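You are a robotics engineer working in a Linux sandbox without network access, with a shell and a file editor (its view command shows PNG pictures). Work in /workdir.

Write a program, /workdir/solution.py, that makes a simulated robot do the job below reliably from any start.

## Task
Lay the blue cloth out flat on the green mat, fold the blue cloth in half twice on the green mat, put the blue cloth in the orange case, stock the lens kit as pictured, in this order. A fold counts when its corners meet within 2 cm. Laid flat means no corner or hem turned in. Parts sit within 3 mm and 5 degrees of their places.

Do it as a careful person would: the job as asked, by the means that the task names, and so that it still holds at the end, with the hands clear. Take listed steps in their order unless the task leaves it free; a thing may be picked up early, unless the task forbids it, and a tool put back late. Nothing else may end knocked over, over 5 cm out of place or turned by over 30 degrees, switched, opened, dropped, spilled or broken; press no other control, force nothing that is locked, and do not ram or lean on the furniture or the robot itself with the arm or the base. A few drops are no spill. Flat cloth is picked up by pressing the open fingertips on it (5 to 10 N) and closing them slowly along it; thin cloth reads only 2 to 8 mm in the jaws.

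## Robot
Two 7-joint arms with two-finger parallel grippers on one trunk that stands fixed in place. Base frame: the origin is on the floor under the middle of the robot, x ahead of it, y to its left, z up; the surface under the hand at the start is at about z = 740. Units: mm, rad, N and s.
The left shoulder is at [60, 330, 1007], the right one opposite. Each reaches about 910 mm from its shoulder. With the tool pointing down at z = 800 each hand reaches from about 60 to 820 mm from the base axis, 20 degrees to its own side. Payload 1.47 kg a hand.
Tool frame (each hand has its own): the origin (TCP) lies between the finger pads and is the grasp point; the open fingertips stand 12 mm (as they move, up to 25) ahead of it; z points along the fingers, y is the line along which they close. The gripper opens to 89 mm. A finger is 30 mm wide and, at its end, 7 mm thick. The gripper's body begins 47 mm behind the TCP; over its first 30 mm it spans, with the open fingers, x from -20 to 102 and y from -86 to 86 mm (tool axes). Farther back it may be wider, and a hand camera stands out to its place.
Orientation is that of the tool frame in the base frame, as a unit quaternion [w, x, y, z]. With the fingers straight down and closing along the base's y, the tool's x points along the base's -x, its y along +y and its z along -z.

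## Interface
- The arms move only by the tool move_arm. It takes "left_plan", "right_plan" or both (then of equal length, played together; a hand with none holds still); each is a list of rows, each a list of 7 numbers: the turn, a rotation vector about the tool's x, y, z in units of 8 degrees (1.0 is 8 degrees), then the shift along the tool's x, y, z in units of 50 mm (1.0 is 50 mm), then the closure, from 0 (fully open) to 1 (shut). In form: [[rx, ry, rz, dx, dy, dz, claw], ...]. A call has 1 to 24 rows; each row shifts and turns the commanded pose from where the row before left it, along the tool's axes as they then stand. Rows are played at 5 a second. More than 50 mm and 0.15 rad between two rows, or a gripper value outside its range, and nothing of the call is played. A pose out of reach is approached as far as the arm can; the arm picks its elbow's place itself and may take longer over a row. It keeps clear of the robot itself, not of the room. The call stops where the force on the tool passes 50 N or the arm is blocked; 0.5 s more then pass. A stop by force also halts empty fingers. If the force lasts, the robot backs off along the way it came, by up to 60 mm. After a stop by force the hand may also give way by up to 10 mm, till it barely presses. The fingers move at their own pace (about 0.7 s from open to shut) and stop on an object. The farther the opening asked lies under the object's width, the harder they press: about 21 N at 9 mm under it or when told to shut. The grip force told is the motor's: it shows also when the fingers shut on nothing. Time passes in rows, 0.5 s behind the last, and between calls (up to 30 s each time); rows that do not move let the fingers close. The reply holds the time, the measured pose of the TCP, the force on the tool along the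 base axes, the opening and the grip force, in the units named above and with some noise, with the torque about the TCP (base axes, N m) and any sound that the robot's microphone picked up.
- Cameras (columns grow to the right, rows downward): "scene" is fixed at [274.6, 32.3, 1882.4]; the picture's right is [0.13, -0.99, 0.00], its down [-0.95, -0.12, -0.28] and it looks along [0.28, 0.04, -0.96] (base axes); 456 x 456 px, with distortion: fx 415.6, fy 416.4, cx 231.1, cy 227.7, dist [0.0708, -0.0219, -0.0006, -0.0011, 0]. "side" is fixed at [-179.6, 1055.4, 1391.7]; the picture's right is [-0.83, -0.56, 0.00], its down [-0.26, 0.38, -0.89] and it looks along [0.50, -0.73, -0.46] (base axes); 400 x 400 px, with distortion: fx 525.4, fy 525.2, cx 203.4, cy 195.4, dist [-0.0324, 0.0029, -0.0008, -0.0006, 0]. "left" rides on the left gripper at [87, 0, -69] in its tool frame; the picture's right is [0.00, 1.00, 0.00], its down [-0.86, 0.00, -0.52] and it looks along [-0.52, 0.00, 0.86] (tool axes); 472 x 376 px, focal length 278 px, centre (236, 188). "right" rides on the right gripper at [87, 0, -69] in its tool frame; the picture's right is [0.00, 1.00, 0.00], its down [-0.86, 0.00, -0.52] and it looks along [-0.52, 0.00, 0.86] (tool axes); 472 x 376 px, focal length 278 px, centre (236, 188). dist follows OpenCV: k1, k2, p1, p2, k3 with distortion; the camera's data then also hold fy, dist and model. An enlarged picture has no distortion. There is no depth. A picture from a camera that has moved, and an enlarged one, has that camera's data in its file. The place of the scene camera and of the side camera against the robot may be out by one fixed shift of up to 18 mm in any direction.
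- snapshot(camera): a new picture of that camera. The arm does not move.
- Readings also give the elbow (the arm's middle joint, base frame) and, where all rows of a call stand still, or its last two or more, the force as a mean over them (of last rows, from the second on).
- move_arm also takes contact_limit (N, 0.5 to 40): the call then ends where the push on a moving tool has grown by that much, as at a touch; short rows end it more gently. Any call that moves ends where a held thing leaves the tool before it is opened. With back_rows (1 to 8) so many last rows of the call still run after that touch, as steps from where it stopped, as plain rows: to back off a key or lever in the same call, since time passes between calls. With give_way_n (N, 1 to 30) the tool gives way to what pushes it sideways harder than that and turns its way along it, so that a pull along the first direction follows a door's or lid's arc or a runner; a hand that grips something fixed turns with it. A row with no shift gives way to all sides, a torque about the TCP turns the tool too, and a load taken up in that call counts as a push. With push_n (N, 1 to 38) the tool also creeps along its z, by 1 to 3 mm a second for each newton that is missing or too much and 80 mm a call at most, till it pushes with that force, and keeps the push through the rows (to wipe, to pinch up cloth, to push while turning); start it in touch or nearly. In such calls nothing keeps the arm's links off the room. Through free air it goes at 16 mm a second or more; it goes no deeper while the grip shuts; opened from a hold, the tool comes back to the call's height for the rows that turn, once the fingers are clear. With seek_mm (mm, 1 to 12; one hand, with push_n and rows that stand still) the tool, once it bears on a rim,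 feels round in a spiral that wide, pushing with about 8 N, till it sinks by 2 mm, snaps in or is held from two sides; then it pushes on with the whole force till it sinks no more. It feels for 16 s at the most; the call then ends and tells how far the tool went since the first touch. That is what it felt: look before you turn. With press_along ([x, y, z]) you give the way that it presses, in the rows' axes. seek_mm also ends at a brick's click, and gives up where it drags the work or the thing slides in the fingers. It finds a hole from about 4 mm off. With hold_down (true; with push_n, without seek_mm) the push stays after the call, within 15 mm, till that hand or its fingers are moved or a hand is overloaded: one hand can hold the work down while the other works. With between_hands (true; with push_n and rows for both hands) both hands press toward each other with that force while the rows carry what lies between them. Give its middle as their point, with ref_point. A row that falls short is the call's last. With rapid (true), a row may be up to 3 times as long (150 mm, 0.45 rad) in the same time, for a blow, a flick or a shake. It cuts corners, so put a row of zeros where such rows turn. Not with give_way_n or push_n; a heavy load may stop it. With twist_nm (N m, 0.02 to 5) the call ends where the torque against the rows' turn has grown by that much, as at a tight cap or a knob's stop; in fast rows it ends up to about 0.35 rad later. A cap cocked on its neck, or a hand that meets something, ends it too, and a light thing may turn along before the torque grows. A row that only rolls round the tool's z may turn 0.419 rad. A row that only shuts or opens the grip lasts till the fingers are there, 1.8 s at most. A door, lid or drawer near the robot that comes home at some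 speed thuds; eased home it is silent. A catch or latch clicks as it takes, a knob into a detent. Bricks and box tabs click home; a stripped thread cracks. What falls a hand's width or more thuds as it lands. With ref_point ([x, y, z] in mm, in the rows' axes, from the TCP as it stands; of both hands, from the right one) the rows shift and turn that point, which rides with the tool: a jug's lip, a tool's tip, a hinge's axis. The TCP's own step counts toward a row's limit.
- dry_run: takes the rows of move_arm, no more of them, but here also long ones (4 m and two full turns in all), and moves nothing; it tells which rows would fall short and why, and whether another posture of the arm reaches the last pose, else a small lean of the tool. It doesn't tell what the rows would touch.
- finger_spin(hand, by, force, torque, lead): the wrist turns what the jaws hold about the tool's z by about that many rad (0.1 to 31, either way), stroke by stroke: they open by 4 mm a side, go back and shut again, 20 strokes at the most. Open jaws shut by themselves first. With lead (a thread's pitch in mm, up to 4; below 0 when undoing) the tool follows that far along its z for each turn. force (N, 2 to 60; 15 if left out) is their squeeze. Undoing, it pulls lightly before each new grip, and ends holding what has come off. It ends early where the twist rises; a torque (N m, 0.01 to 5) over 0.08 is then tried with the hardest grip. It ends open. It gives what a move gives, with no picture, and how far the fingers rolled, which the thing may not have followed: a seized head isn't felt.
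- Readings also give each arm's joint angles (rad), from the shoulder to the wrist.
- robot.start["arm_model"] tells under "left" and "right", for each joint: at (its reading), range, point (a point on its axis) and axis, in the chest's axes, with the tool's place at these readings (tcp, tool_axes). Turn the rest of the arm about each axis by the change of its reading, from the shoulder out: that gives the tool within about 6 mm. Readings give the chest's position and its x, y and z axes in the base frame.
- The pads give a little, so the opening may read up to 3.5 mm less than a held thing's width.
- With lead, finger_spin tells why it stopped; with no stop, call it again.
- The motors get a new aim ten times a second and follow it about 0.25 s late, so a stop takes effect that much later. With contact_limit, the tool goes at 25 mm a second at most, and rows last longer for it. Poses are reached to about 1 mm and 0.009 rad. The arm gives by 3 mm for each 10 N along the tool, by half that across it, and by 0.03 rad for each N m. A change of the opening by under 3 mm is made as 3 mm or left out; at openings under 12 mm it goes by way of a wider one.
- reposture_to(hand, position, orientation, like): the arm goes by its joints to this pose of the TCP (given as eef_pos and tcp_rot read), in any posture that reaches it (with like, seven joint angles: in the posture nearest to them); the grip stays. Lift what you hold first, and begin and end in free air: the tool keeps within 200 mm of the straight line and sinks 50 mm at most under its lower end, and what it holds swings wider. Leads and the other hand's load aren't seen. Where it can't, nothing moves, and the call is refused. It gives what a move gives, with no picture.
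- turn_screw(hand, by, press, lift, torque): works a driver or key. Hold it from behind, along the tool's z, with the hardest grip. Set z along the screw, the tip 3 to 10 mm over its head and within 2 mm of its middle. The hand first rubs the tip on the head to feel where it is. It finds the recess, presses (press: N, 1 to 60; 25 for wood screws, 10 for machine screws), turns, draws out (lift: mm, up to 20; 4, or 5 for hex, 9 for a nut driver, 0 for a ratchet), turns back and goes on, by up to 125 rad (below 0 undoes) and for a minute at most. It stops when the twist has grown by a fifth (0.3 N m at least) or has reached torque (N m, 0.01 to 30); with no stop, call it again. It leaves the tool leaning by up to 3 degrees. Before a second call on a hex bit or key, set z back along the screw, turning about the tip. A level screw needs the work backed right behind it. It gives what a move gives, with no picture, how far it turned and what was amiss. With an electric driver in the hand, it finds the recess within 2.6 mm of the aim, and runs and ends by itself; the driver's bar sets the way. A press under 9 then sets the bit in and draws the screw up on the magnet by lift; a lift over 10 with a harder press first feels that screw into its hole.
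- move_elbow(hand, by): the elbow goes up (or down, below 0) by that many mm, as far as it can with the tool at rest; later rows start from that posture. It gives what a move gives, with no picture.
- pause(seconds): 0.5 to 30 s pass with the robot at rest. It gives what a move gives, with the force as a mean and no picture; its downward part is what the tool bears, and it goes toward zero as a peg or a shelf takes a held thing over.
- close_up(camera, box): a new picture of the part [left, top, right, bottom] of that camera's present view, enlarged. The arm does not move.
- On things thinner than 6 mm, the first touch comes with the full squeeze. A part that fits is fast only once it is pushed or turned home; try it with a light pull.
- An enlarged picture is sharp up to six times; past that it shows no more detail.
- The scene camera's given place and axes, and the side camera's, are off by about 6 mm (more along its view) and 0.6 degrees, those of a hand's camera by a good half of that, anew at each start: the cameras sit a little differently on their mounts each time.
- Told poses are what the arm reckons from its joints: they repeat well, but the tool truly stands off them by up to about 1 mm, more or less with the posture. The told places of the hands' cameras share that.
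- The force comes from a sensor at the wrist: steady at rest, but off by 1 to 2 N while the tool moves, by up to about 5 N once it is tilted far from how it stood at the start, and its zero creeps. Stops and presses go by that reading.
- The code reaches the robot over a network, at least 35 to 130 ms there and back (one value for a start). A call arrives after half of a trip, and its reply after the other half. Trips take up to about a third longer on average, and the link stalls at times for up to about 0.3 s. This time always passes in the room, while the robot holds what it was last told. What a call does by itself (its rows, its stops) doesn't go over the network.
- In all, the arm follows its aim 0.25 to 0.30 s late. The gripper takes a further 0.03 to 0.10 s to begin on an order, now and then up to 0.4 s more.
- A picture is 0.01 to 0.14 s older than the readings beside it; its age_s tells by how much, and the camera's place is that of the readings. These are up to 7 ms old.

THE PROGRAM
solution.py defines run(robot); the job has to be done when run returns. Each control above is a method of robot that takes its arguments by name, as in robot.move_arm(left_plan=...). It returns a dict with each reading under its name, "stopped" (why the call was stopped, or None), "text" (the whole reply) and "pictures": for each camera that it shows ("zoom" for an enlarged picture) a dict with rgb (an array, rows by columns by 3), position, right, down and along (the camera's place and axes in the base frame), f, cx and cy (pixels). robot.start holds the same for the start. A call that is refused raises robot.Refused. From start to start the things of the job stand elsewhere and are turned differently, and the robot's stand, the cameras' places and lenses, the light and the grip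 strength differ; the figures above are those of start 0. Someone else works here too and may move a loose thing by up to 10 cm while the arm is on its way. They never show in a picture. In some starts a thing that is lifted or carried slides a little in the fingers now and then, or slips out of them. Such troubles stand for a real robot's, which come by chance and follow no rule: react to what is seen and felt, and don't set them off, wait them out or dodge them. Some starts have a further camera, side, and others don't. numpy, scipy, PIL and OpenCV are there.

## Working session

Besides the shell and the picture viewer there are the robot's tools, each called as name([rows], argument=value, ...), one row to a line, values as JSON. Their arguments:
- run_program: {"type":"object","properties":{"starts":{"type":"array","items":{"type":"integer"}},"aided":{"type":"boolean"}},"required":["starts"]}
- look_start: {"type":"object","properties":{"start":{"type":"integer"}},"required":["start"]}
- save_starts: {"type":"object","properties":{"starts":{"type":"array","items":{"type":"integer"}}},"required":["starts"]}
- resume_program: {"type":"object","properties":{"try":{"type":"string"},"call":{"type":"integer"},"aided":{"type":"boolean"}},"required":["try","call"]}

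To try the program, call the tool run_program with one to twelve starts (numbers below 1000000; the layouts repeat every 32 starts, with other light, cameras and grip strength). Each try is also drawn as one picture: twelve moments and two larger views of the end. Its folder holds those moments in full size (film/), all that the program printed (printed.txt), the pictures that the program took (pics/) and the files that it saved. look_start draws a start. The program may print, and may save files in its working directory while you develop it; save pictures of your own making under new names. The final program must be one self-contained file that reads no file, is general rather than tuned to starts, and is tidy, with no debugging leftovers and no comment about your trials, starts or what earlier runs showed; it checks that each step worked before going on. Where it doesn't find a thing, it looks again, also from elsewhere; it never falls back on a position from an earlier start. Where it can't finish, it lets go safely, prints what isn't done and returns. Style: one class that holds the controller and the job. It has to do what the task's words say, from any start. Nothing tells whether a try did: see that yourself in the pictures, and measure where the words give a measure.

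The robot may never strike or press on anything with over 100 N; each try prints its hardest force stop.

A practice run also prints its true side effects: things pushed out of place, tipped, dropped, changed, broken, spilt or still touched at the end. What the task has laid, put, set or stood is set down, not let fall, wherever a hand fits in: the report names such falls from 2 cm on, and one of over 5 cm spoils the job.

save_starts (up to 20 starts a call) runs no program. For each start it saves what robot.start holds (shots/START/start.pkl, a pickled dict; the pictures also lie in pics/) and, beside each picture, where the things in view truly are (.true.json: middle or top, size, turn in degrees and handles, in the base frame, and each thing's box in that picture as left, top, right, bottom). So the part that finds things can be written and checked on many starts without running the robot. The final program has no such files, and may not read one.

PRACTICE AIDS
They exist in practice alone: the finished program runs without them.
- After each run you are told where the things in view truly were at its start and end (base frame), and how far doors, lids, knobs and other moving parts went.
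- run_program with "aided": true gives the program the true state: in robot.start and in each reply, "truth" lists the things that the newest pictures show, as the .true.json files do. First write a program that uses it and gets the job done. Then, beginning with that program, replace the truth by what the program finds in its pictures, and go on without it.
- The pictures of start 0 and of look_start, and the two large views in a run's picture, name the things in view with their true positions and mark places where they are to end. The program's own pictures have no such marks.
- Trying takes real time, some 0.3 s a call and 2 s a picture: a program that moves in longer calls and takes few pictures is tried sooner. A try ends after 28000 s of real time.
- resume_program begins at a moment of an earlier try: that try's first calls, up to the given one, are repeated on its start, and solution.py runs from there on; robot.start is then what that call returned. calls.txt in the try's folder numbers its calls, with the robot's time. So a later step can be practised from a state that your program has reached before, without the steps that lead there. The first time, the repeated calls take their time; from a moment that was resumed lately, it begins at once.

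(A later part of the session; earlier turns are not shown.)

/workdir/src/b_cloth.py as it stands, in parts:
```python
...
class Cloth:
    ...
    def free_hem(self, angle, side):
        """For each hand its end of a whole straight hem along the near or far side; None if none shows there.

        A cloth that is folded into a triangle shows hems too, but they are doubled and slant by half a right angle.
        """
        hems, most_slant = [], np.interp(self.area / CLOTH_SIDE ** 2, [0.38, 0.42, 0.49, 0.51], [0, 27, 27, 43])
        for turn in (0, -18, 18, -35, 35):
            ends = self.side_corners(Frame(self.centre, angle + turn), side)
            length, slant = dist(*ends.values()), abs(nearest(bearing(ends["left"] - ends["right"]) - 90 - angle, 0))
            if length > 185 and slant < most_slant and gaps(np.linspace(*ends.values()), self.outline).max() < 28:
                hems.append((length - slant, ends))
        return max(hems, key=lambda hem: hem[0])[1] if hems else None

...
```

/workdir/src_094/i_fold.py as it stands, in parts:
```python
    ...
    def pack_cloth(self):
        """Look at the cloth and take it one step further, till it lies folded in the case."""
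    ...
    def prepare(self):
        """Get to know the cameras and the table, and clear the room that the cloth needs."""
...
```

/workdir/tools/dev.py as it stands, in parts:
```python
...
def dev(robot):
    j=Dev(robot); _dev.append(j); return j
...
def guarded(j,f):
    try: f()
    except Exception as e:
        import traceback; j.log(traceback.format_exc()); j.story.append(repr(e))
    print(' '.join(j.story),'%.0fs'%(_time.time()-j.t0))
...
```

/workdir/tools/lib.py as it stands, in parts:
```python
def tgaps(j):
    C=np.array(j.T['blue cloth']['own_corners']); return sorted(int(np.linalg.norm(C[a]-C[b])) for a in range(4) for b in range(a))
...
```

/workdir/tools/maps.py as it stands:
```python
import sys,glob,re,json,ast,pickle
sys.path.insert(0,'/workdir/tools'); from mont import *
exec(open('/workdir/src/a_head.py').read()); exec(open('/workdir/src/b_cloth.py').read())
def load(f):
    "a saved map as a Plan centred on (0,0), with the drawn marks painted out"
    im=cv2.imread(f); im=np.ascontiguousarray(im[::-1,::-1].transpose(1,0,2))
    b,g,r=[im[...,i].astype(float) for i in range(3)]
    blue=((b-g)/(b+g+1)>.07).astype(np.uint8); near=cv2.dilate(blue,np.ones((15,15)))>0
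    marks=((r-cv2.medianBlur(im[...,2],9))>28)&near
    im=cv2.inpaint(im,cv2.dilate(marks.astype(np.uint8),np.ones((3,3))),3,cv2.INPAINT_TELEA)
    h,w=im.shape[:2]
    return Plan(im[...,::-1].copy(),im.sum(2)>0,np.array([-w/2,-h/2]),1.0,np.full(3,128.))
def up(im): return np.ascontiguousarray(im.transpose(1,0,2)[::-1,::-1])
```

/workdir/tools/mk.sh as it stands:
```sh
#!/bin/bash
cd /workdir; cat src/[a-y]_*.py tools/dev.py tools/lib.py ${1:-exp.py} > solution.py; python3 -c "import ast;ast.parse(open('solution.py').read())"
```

```bash
cd /workdir && sed -i 's/if length > 185 and slant/if 185 < length < 315 and slant/' src/b_cloth.py && cat > exp.py <<'E'
def run(robot):
    j=dev(robot); j.zooms=1; j.peek=1; j.limit=520
    def f(): j.prepare(); j.limit=j.state['time']+450; j.pack_cloth(); j.story.append('gap%d t%d'%(tgaps(j)[-1],j.state['time']))
    guarded(j,f)
E
tools/mk.sh
```

```text
(no output)
```

run_program(starts=[34,36,41,43,44,51], aided=true)

```text
start 34: the program ran to its end; ended at 556 s after 224 calls; force stops 0; side effects: none; picture: runs/095_start34/film.png
truly, at the start (base frame, mm): blue cloth middle [650.0, 222.0, 756.0], its own corners [[658.0, 323.0, 746.0], [609.0, 248.0, 745.0], [552.0, 143.0, 741.0], [714.0, 196.0, 741.0]], 26% lying open; green mat top [725.0, 55.0, 740.0], turned 90.0 degrees; orange case top [708.0, -130.0, 744.0], turned 85.0 degrees; lens kit case middle [705.0, -169.0, 754.0], turned -95.0 degrees; lens fluid bottle middle [546.0, -146.0, 778.0], turned -130.0 degrees; swab tube middle [529.0, -282.0, 781.0], turned -174.0 degrees; tissue pot middle [451.0, -170.0, 763.0], turned -98.0 degrees; pen torch middle [557.0, 79.0, 772.0], turned 45.0 degrees; pocket microscope middle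 [477.0, 42.0, 764.0], turned -80.0 degrees
truly, at the end (base frame, mm): blue cloth middle [495.0, 177.0, 735.0], its own corners [[640.0, 312.0, 741.0], [608.0, 86.0, 740.0], [392.0, 40.0, 684.0], [391.0, 323.0, 686.0]], 77% lying open; green mat top [725.0, 55.0, 740.0], turned 90.0 degrees; orange case top [708.0, -130.0, 744.0], turned 85.0 degrees; lens kit case middle [705.0, -169.0, 754.0], turned -95.0 degrees; lens fluid bottle middle [546.0, -146.0, 778.0], turned -130.0 degrees; swab tube middle [529.0, -282.0, 781.0], turned -174.0 degrees; tissue pot middle [451.0, -170.0, 763.0], turned -98.0 degrees; pen torch middle [567.0, -370.0, 772.0], turned 2.0 degrees; pocket microscope middle [478.0, -361.0, 764.0], turned -126.0 degrees
e e m m 26 D d1 l347/2 A s351/2/3 a46 r246 P0 A s251/2/3 a35 r289 P0 A s352/2/3 a32 r240 36 D d3 l299/2 ! 37 D d2 l291/2 A s319/2/3 a39 r210 P0 A s210/2/3 a54 60 T 64 64 A s178/2/2 72 72 T TimeoutError() 1448s

start 36: the program ran to its end; ended at 574 s after 253 calls; force stops 0; side effects: none; picture: runs/095_start36/film.png
truly, at the start (base frame, mm): blue cloth middle [691.0, 106.0, 760.0], its own corners [[667.0, 211.0, 745.0], [649.0, 127.0, 741.0], [657.0, 1.0, 741.0], [754.0, 132.0, 741.0]], 22% lying open; green mat top [725.0, 5.0, 740.0], turned 90.0 degrees; orange case top [677.0, -203.0, 744.0], turned 83.0 degrees; lens kit case middle [673.0, -241.0, 754.0], turned -97.0 degrees; lens fluid bottle middle [636.0, -12.0, 778.0], turned -131.0 degrees; swab tube middle [482.0, -136.0, 781.0], turned 146.0 degrees; tissue pot middle [485.0, -227.0, 763.0], turned -95.0 degrees; pen torch middle [436.0, -50.0, 772.0], turned -126.0 degrees; pocket microscope middle [591.0, -435.0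, 764.0], turned -172.0 degrees
truly, at the end (base frame, mm): blue cloth middle [631.0, 189.0, 742.0], its own corners [[771.0, 34.0, 744.0], [478.0, 52.0, 741.0], [492.0, 344.0, 749.0], [784.0, 327.0, 741.0]], 99% lying open; green mat top [725.0, 5.0, 740.0], turned 90.0 degrees; orange case top [677.0, -203.0, 744.0], turned 83.0 degrees; lens kit case middle [673.0, -241.0, 754.0], turned -97.0 degrees; lens fluid bottle middle [482.0, -407.0, 778.0], turned -170.0 degrees; swab tube middle [461.0, -148.0, 781.0], turned 146.0 degrees; tissue pot middle [485.0, -227.0, 763.0], turned -95.0 degrees; pen torch middle [471.0, -318.0, 772.0], turned -161.0 degrees; pocket microscope middle [591.0, -435.0, 764.0], turned -172.0 degrees; leaflet middle [937.0, -148.0, 873.0], turned -87.0 degrees
e e m m m 22 D d1 l371/2 A s364/2/2 a32 r232 P0 A s243/2/2 a41 45 T 69 69 A s260/2/2 81 g 93 x 92 x 96 u23 93 x 88 x 96 g 96 x 93 x 96 u15 94 x 97 h15 TimeoutError() 1048s

start 41: the program ran to its end; ended at 483 s after 220 calls; force stops 0; side effects: none; picture: runs/095_start41/film.png
truly, at the start (base frame, mm): blue cloth middle [635.0, 169.0, 757.0], its own corners [[588.0, 265.0, 742.0], [580.0, 172.0, 741.0], [577.0, 62.0, 741.0], [697.0, 166.0, 740.0]], 24% lying open; green mat top [725.0, 5.0, 740.0], turned 90.0 degrees; orange case top [697.0, -146.0, 744.0], turned 96.0 degrees; lens kit case middle [701.0, -185.0, 754.0], turned -84.0 degrees; lens fluid bottle middle [544.0, -12.0, 778.0], turned 73.0 degrees; swab tube middle [525.0, -76.0, 781.0], turned 57.0 degrees; tissue pot middle [625.0, -418.0, 763.0], turned -173.0 degrees; pen torch middle [444.0, -449.0, 772.0], turned 167.0 degrees; pocket microscope middle [474.0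, -143.0, 764.0], turned -146.0 degrees
truly, at the end (base frame, mm): blue cloth middle [681.0, -156.0, 747.0], its own corners [[597.0, -108.0, 758.0], [598.0, -105.0, 745.0], [600.0, -100.0, 745.0], [597.0, -110.0, 758.0]], 26% lying open; green mat top [725.0, 5.0, 740.0], turned 90.0 degrees; orange case top [697.0, -146.0, 744.0], turned 96.0 degrees; lens kit case middle [701.0, -185.0, 754.0], turned -84.0 degrees; lens fluid bottle middle [501.0, -347.0, 778.0], turned 37.0 degrees; swab tube middle [510.0, -237.0, 781.0], turned 41.0 degrees; tissue pot middle [625.0, -418.0, 763.0], turned -173.0 degrees; pen torch middle [444.0, -449.0, 772.0], turned 167.0 degrees; pocket microscope middle [474.0, -143.0, 764.0], turned -146.0 degrees; leaflet middle [937.0, -217.0, 873.0], turned -92.0 degrees
e e m m 24 D d2 l338/2 A s323/2/2 a41 r238 P0 A s234/2/2 a63 69 T 77 g 96 x 99 x 99 F [5] G c23 e [[16]] C [[16]] gap16 t483 1010s

start 43: the program ran to its end; ended at 166 s after 118 calls; force stops 0; side effects: none; picture: runs/095_start43/film.png
truly, at the start (base frame, mm): blue cloth middle [685.0, 277.0, 762.0], its own corners [[654.0, 384.0, 745.0], [633.0, 294.0, 740.0], [643.0, 172.0, 741.0], [775.0, 247.0, 741.0]], 23% lying open; green mat top [725.0, 105.0, 740.0], turned 90.0 degrees; orange case top [714.0, -154.0, 744.0], turned 83.0 degrees; lens kit case middle [710.0, -193.0, 754.0], turned -97.0 degrees; lens fluid bottle middle [534.0, -318.0, 778.0], turned 31.0 degrees; swab tube middle [557.0, -11.0, 781.0], turned 142.0 degrees; tissue pot middle [480.0, 35.0, 763.0], turned 155.0 degrees; pen torch middle [458.0, -221.0, 772.0], turned 36.0 degrees; pocket microscope middle [467.0, -59.0, 764.0], turned -133.0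 degrees
truly, at the end (base frame, mm): blue cloth middle [685.0, 277.0, 762.0], its own corners [[654.0, 384.0, 745.0], [633.0, 294.0, 740.0], [643.0, 172.0, 741.0], [775.0, 247.0, 741.0]], 23% lying open; green mat top [725.0, 105.0, 740.0], turned 90.0 degrees; orange case top [714.0, -154.0, 744.0], turned 83.0 degrees; lens kit case middle [710.0, -193.0, 754.0], turned -97.0 degrees; lens fluid bottle middle [534.0, -318.0, 778.0], turned 31.0 degrees; swab tube middle [528.0, -239.0, 781.0], turned 120.0 degrees; tissue pot middle [518.0, -158.0, 763.0], turned 135.0 degrees; pen torch middle [458.0, -221.0, 772.0], turned 36.0 degrees; pocket microscope middle [436.0, -137.0, 752.0], turned 167.0 degrees
e e m m ! ! ! ! Trouble('Moving the pocket microscope aside did not work') 129s

start 44: the program ran to its end; ended at 148 s after 104 calls; force stops 0; side effects: none; picture: runs/095_start44/film.png
truly, at the start (base frame, mm): blue cloth middle [658.0, 107.0, 760.0], its own corners [[645.0, 207.0, 746.0], [617.0, 133.0, 741.0], [615.0, 0.0, 741.0], [745.0, 120.0, 740.0]], 24% lying open; green mat top [675.0, -45.0, 740.0], turned 90.0 degrees; orange case top [633.0, -300.0, 744.0], turned 94.0 degrees; lens kit case middle [636.0, -338.0, 754.0], turned -86.0 degrees; lens fluid bottle middle [482.0, -402.0, 778.0], turned 111.0 degrees; swab tube middle [460.0, -481.0, 781.0], turned 115.0 degrees; tissue pot middle [419.0, -396.0, 763.0], turned 99.0 degrees; pen torch middle [501.0, -93.0, 772.0], turned -63.0 degrees; pocket microscope middle [426.0, -164.0, 764.0], turned -112.0 degrees
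truly, at the end (base frame, mm): blue cloth middle [658.0, 107.0, 760.0], its own corners [[645.0, 207.0, 746.0], [617.0, 133.0, 741.0], [615.0, 0.0, 741.0], [745.0, 120.0, 740.0]], 24% lying open; green mat top [675.0, -45.0, 740.0], turned 90.0 degrees; orange case top [633.0, -300.0, 744.0], turned 94.0 degrees; lens kit case middle [636.0, -338.0, 754.0], turned -86.0 degrees; lens fluid bottle middle [482.0, -402.0, 778.0], turned 111.0 degrees; swab tube middle [460.0, -481.0, 781.0], turned 115.0 degrees; tissue pot middle [419.0, -396.0, 763.0], turned 99.0 degrees; pen torch middle [418.0, -310.0, 772.0], turned -88.0 degrees; pocket microscope middle [475.0, -233.0, 752.0], turned -143.0 degrees
e e m ! ! ! ! Trouble('Moving the pocket microscope aside did not work') 120s

start 51: the program ran to its end; ended at 559 s after 242 calls; force stops 0; side effects: none; picture: runs/095_start51/film.png
truly, at the start (base frame, mm): blue cloth middle [717.0, 256.0, 762.0], its own corners [[688.0, 358.0, 743.0], [669.0, 279.0, 741.0], [681.0, 134.0, 741.0], [782.0, 262.0, 741.0]], 23% lying open; green mat top [725.0, 105.0, 740.0], turned 90.0 degrees; orange case top [623.0, -103.0, 744.0], turned 85.0 degrees; lens kit case middle [620.0, -141.0, 754.0], turned -95.0 degrees; lens fluid bottle middle [458.0, -168.0, 778.0], turned 43.0 degrees; swab tube middle [595.0, 173.0, 781.0], turned 38.0 degrees; tissue pot middle [461.0, -313.0, 763.0], turned -25.0 degrees; pen torch middle [540.0, 157.0, 772.0], turned 111.0 degrees; pocket microscope middle [520.0, -330.0, 764.0], turned -117.0 degrees; leaflet middle [871.0, -151.0, 873.0], turned -91.0 degrees
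truly, at the end (base frame, mm): blue cloth middle [514.0, 289.0, 744.0], its own corners [[467.0, 377.0, 752.0], [459.0, 365.0, 749.0], [471.0, 374.0, 743.0], [472.0, 368.0, 742.0]], 26% lying open; green mat top [725.0, 105.0, 740.0], turned 90.0 degrees; orange case top [623.0, -103.0, 744.0], turned 85.0 degrees; lens kit case middle [620.0, -141.0, 754.0], turned -95.0 degrees; lens fluid bottle middle [458.0, -168.0, 778.0], turned 43.0 degrees; swab tube middle [449.0, -239.0, 781.0], turned -3.0 degrees; tissue pot middle [461.0, -313.0, 763.0], turned -25.0 degrees; pen torch middle [589.0, -339.0, 772.0], turned 64.0 degrees; pocket microscope middle [520.0, -330.0, 764.0], turned -117.0 degrees
e e m m 23 D d0 l359/2 A s363/2/2 a45 r250 P0 A s260/2/2 a50 59 T 82 g 97 u38 92 x 88 x 91 u22 89 x 95 x 98 h12 95 98 x 100 F [9] G c23 TimeoutError() 994s
```

```bash
cd /workdir && cat tools/t_looks.py && grep -n "## " runs/095_start36/log.txt | cut -c1-130 | sed -n 8,70p && python3 tools/t_looks.py 6 095:36:100 095:51:85
```

```text
exec(open('/workdir/tools/maps.py').read())
ims=[];L=[]; per=int(sys.argv[1])
for spec in sys.argv[2:]:
    run,s,a=spec.split(':'); d=glob.glob('runs/%s_start%s'%(run,s))[0]; lines=open(d+'/log.txt').read().split('\n'); k=0
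    for f in sorted(glob.glob(d+'/v*look*.jpg'),key=lambda f:int(f.split('/')[-1].split('_')[1])):
        n=int(f.split('/')[-1].split('_')[1])
        if n<int(a) or k>=per: continue
        i=[j for j,l in enumerate(lines) if l.startswith('%d '%n)][0]; nxt=[l.split()[2 if 'note' in l else 1][:7] for l in lines[i+2:i+14] if l.startswith('##')][:1]
        C=re.search(r'(\[\[.*\]\])',lines[i]); z=[c[2]-740 for c in ast.literal_eval(C[1])] if C else ''
        ims.append(cv2.imread(f)[120:540,120:540]); L.append('%s:%d %s %s'%(s,n,*(nxt or ['']),str(z).replace(' ',''))); k+=1
    for _ in range(per-k): ims.append(np.zeros((9,9,3),np.uint8)); L.append('')
cv2.imwrite('view/a.png',montage(ims,per,L,(1960//per,1960//per)))
66:## note doubt 1.4
77:## note length 371.1 2.0
82:## lay_away
86:## note span 364.8 2.0 2.0
92:## note area 32.8
93:## note reach 232.2
94:## note P 0
99:## lay_away
103:## note span 243.7 2.0 2.0
109:## note area 41.2
115:## LOOK open 0.45 gaps [161, 168, 175, 187, 271, 328] sides [302.0, 211.0] gap 118 area 0.43 [] top 36.0
121:## lay_toward
133:## LOOK open 0.69 gaps [198, 237, 243, 276, 291, 379] sides [254.0, 288.0] gap 61 area 0.64 [] top 44.0
136:## LOOK open 0.69 gaps [198, 237, 243, 276, 291, 379] sides [255.0, 286.0] gap 62 area 0.64 [] top 44.0
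142:## lay_away
146:## note span 260.3 2.5 2.0
154:## LOOK open 0.81 gaps [194, 237, 285, 291, 352, 367] sides [247.0, 305.0] gap 18 area 0.79 [] top 34.0
155:## drag
164:## LOOK open 0.93 gaps [257, 284, 290, 290, 391, 401] sides [294.0, 299.0] gap 21 area 0.92 [] top 18.0
165:## stretch
174:## LOOK open 0.92 gaps [260, 283, 287, 287, 389, 400] sides [291.0, 294.0] gap 20 area 0.88 [] top 20.0
175:## stretch
184:## LOOK open 0.96 gaps [264, 293, 293, 293, 392, 415] sides [295.0, 299.0] gap 16 area 0.94 [] top 17.0
185:## note untuck 23.6
194:## LOOK open 0.93 gaps [232, 274, 293, 293, 353, 414] sides [296.0, 298.0] gap 53 area 0.90 [] top 27.0
195:## stretch
204:## LOOK open 0.88 gaps [235, 276, 286, 290, 375, 392] sides [291.0, 291.0] gap 23 area 0.85 [] top 22.0
205:## stretch
214:## LOOK open 0.96 gaps [270, 290, 290, 293, 391, 417] sides [296.0, 299.0] gap 21 area 0.94 [] top 17.0
215:## drag
224:## LOOK open 0.96 gaps [268, 291, 292, 294, 395, 414] sides [297.0, 298.0] gap 19 area 0.93 [] top 14.0
225:## stretch
234:## LOOK open 0.93 gaps [265, 291, 291, 293, 403, 403] sides [293.0, 295.0] gap 14 area 0.91 [] top 14.0
235:## stretch
244:## LOOK open 0.96 gaps [281, 293, 293, 293, 405, 415] sides [295.0, 299.0] gap 14 area 0.94 [] top 16.0
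245:## note untuck 15.5
254:## LOOK open 0.94 gaps [257, 284, 293, 294, 384, 412] sides [295.0, 297.0] gap 35 area 0.91 [] top 25.0
255:## stretch
264:## LOOK open 0.97 gaps [288, 293, 293, 294, 411, 415] sides [296.0, 299.0] gap 17 area 0.94 [] top 14.0
265:## note hem 16.0
```

View /workdir/view/a.png

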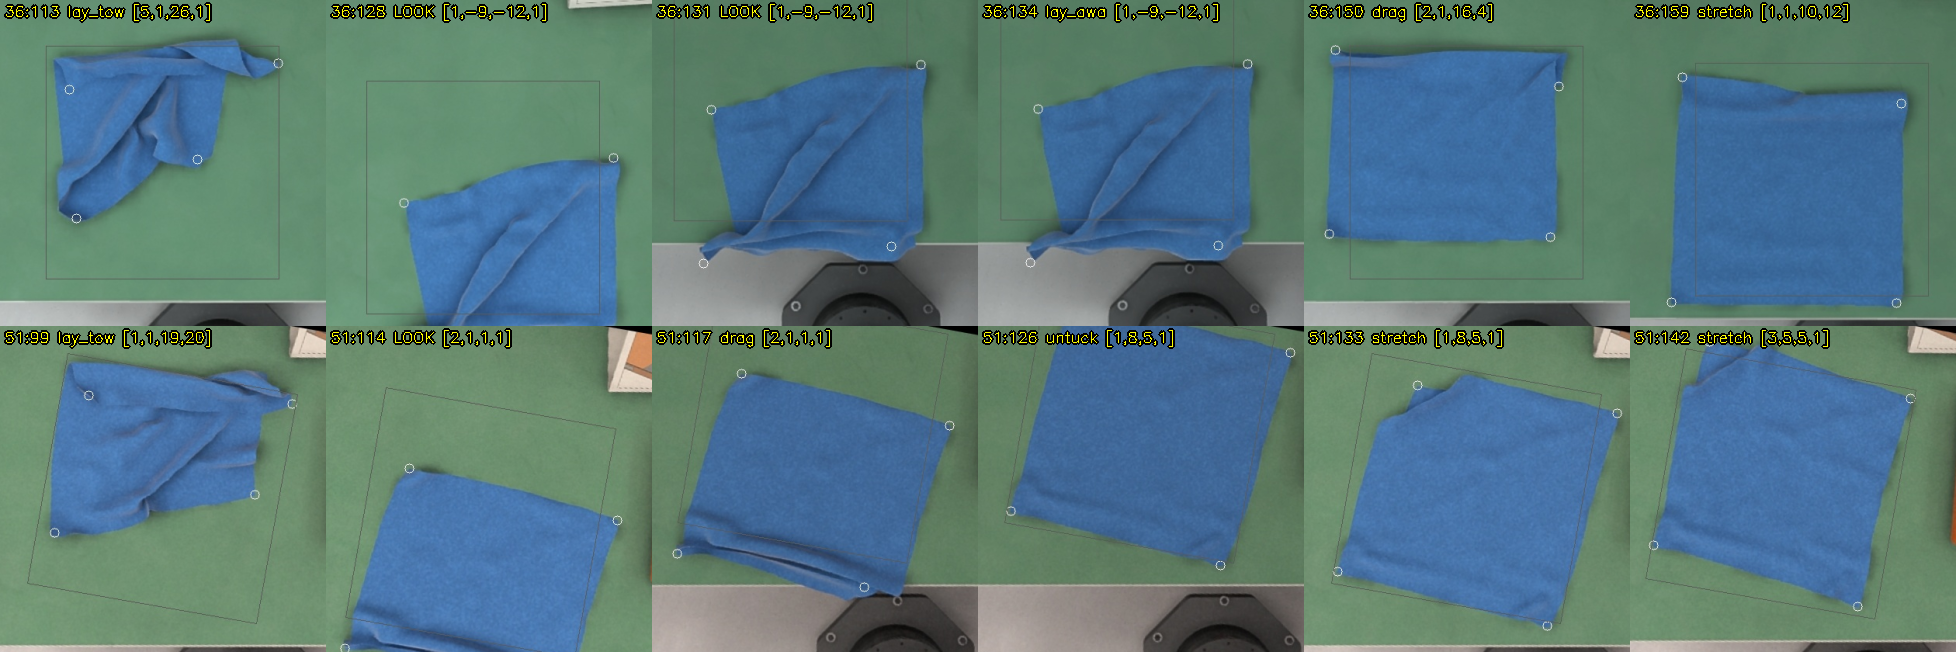

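```bash
cd /workdir && sed -i 's/\[120:540,120:540\]/[90:540,105:555]/' tools/t_looks.py && python3 tools/t_looks.py 6 095:36:165 095:36:220 095:51:145
```

```text
(no output)
```

View /workdir/view/a.png

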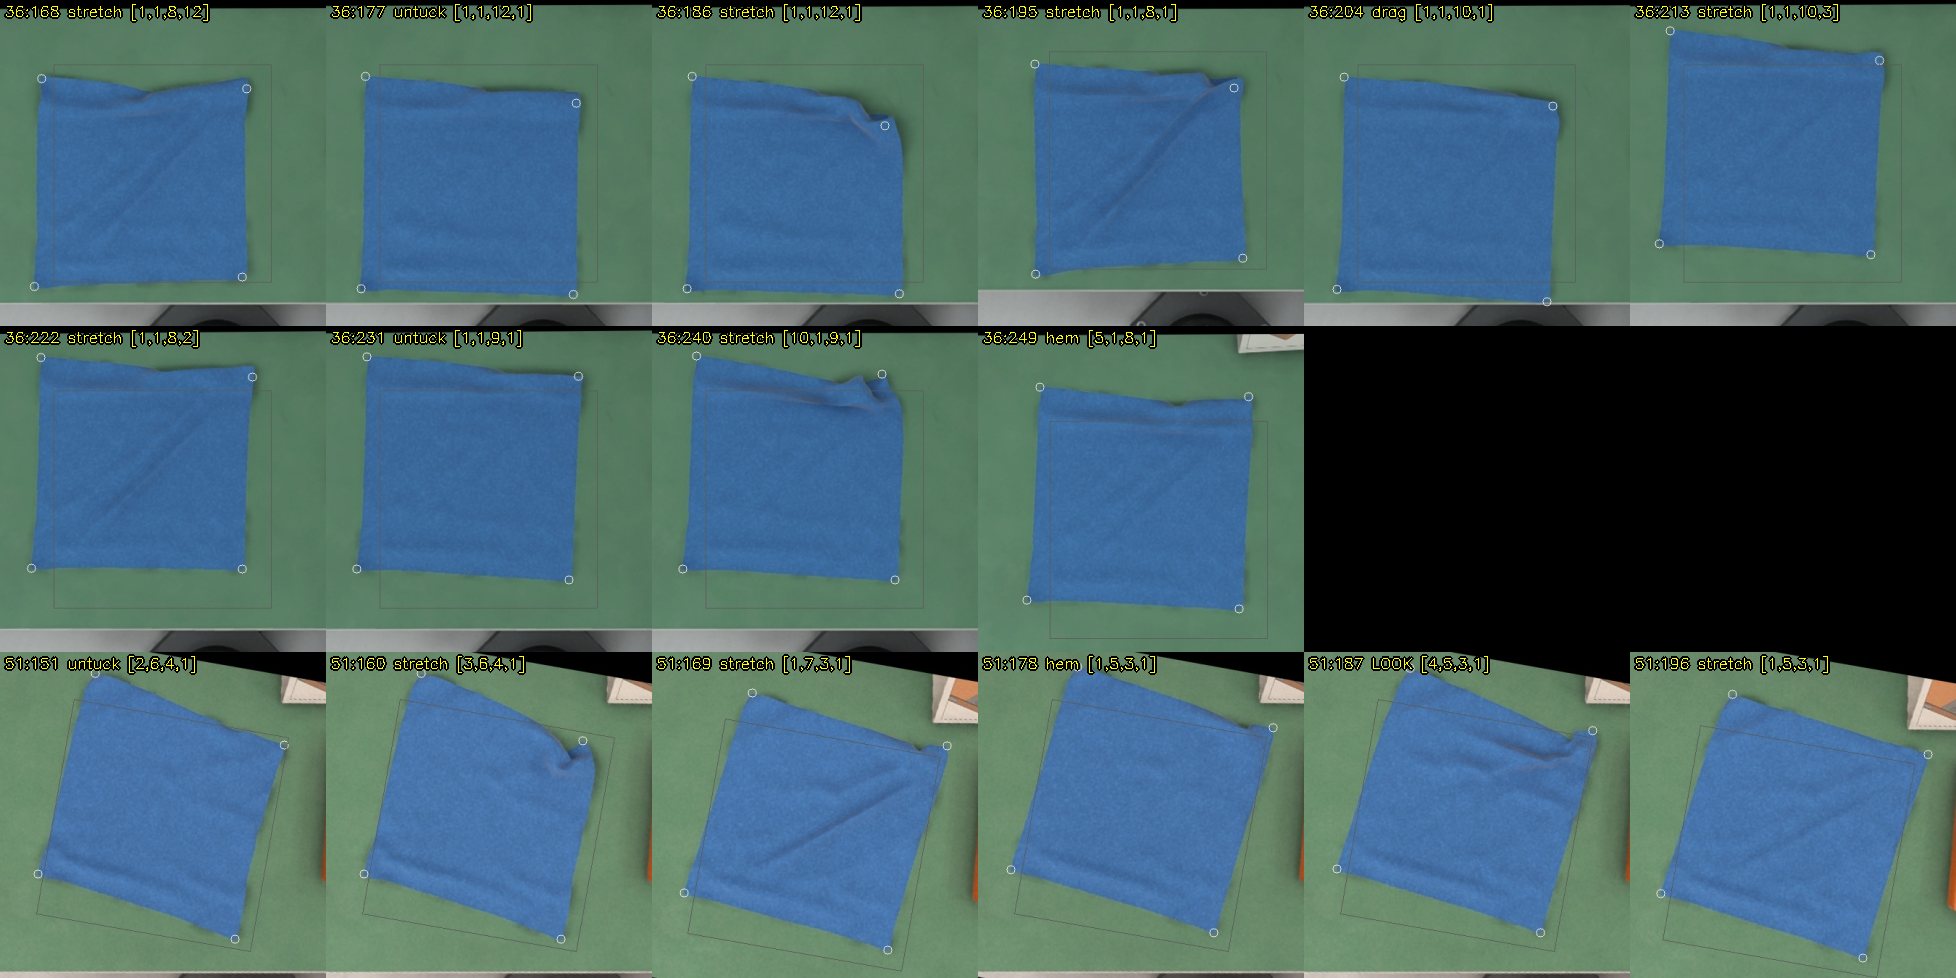

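```bash
cd /workdir && sed -i "s/v\*look\*.jpg'/v*.jpg'/; s/cv2.imread(f)\[90:540,105:555\]/(lambda im:im[im.shape[0]\/\/2-240:im.shape[0]\/\/2+230,im.shape[0]\/\/2-235:im.shape[0]\/\/2+235])(cv2.imread(f))/" tools/t_looks.py && python3 tools/t_looks.py 6 095:34:45 095:34:135 095:34:185; grep -A3 "hang<" runs/095_start34/log.txt | grep snapshot | cut -c1-120; grep "TELL" runs/095_start34/log.txt
```

```text
74 snapshot [[324, 38, 1039], [321, 231, 869], [352, 413, 1036], [299, 172, 1062]] 0.17 1072.0
87 snapshot [[326, 38, 1033], [338, 323, 1024], [354, 247, 807], [369, 104, 996]] 0.12 1073.0
100 snapshot [[327, 38, 1032], [337, 271, 924], [346, 440, 1025], [370, 181, 980]] 0.16 1072.0
151 snapshot [[302, 195, 903], [344, 69, 1033], [323, 184, 881], [355, 365, 1043]] 0.17 1067.0
164 snapshot [[332, 266, 1028], [342, 71, 1034], [275, 97, 842], [341, 227, 805]] 0.14 1069.0
184 snapshot [[750, 270, 801], [737, 88, 811], [695, 45, 1009], [691, 253, 1004]] 0.13 1035.0
202 snapshot [[355, 255, 1015], [334, 42, 1031], [302, 54, 806], [331, 265, 811]] 0.09 1073.0
221 snapshot [[712, 313, 795], [697, 69, 807], [697, 46, 982], [701, 329, 1008]] 0.11 1035.0
## TELL Handling the cloth: the right hand does not hold the cloth.
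```

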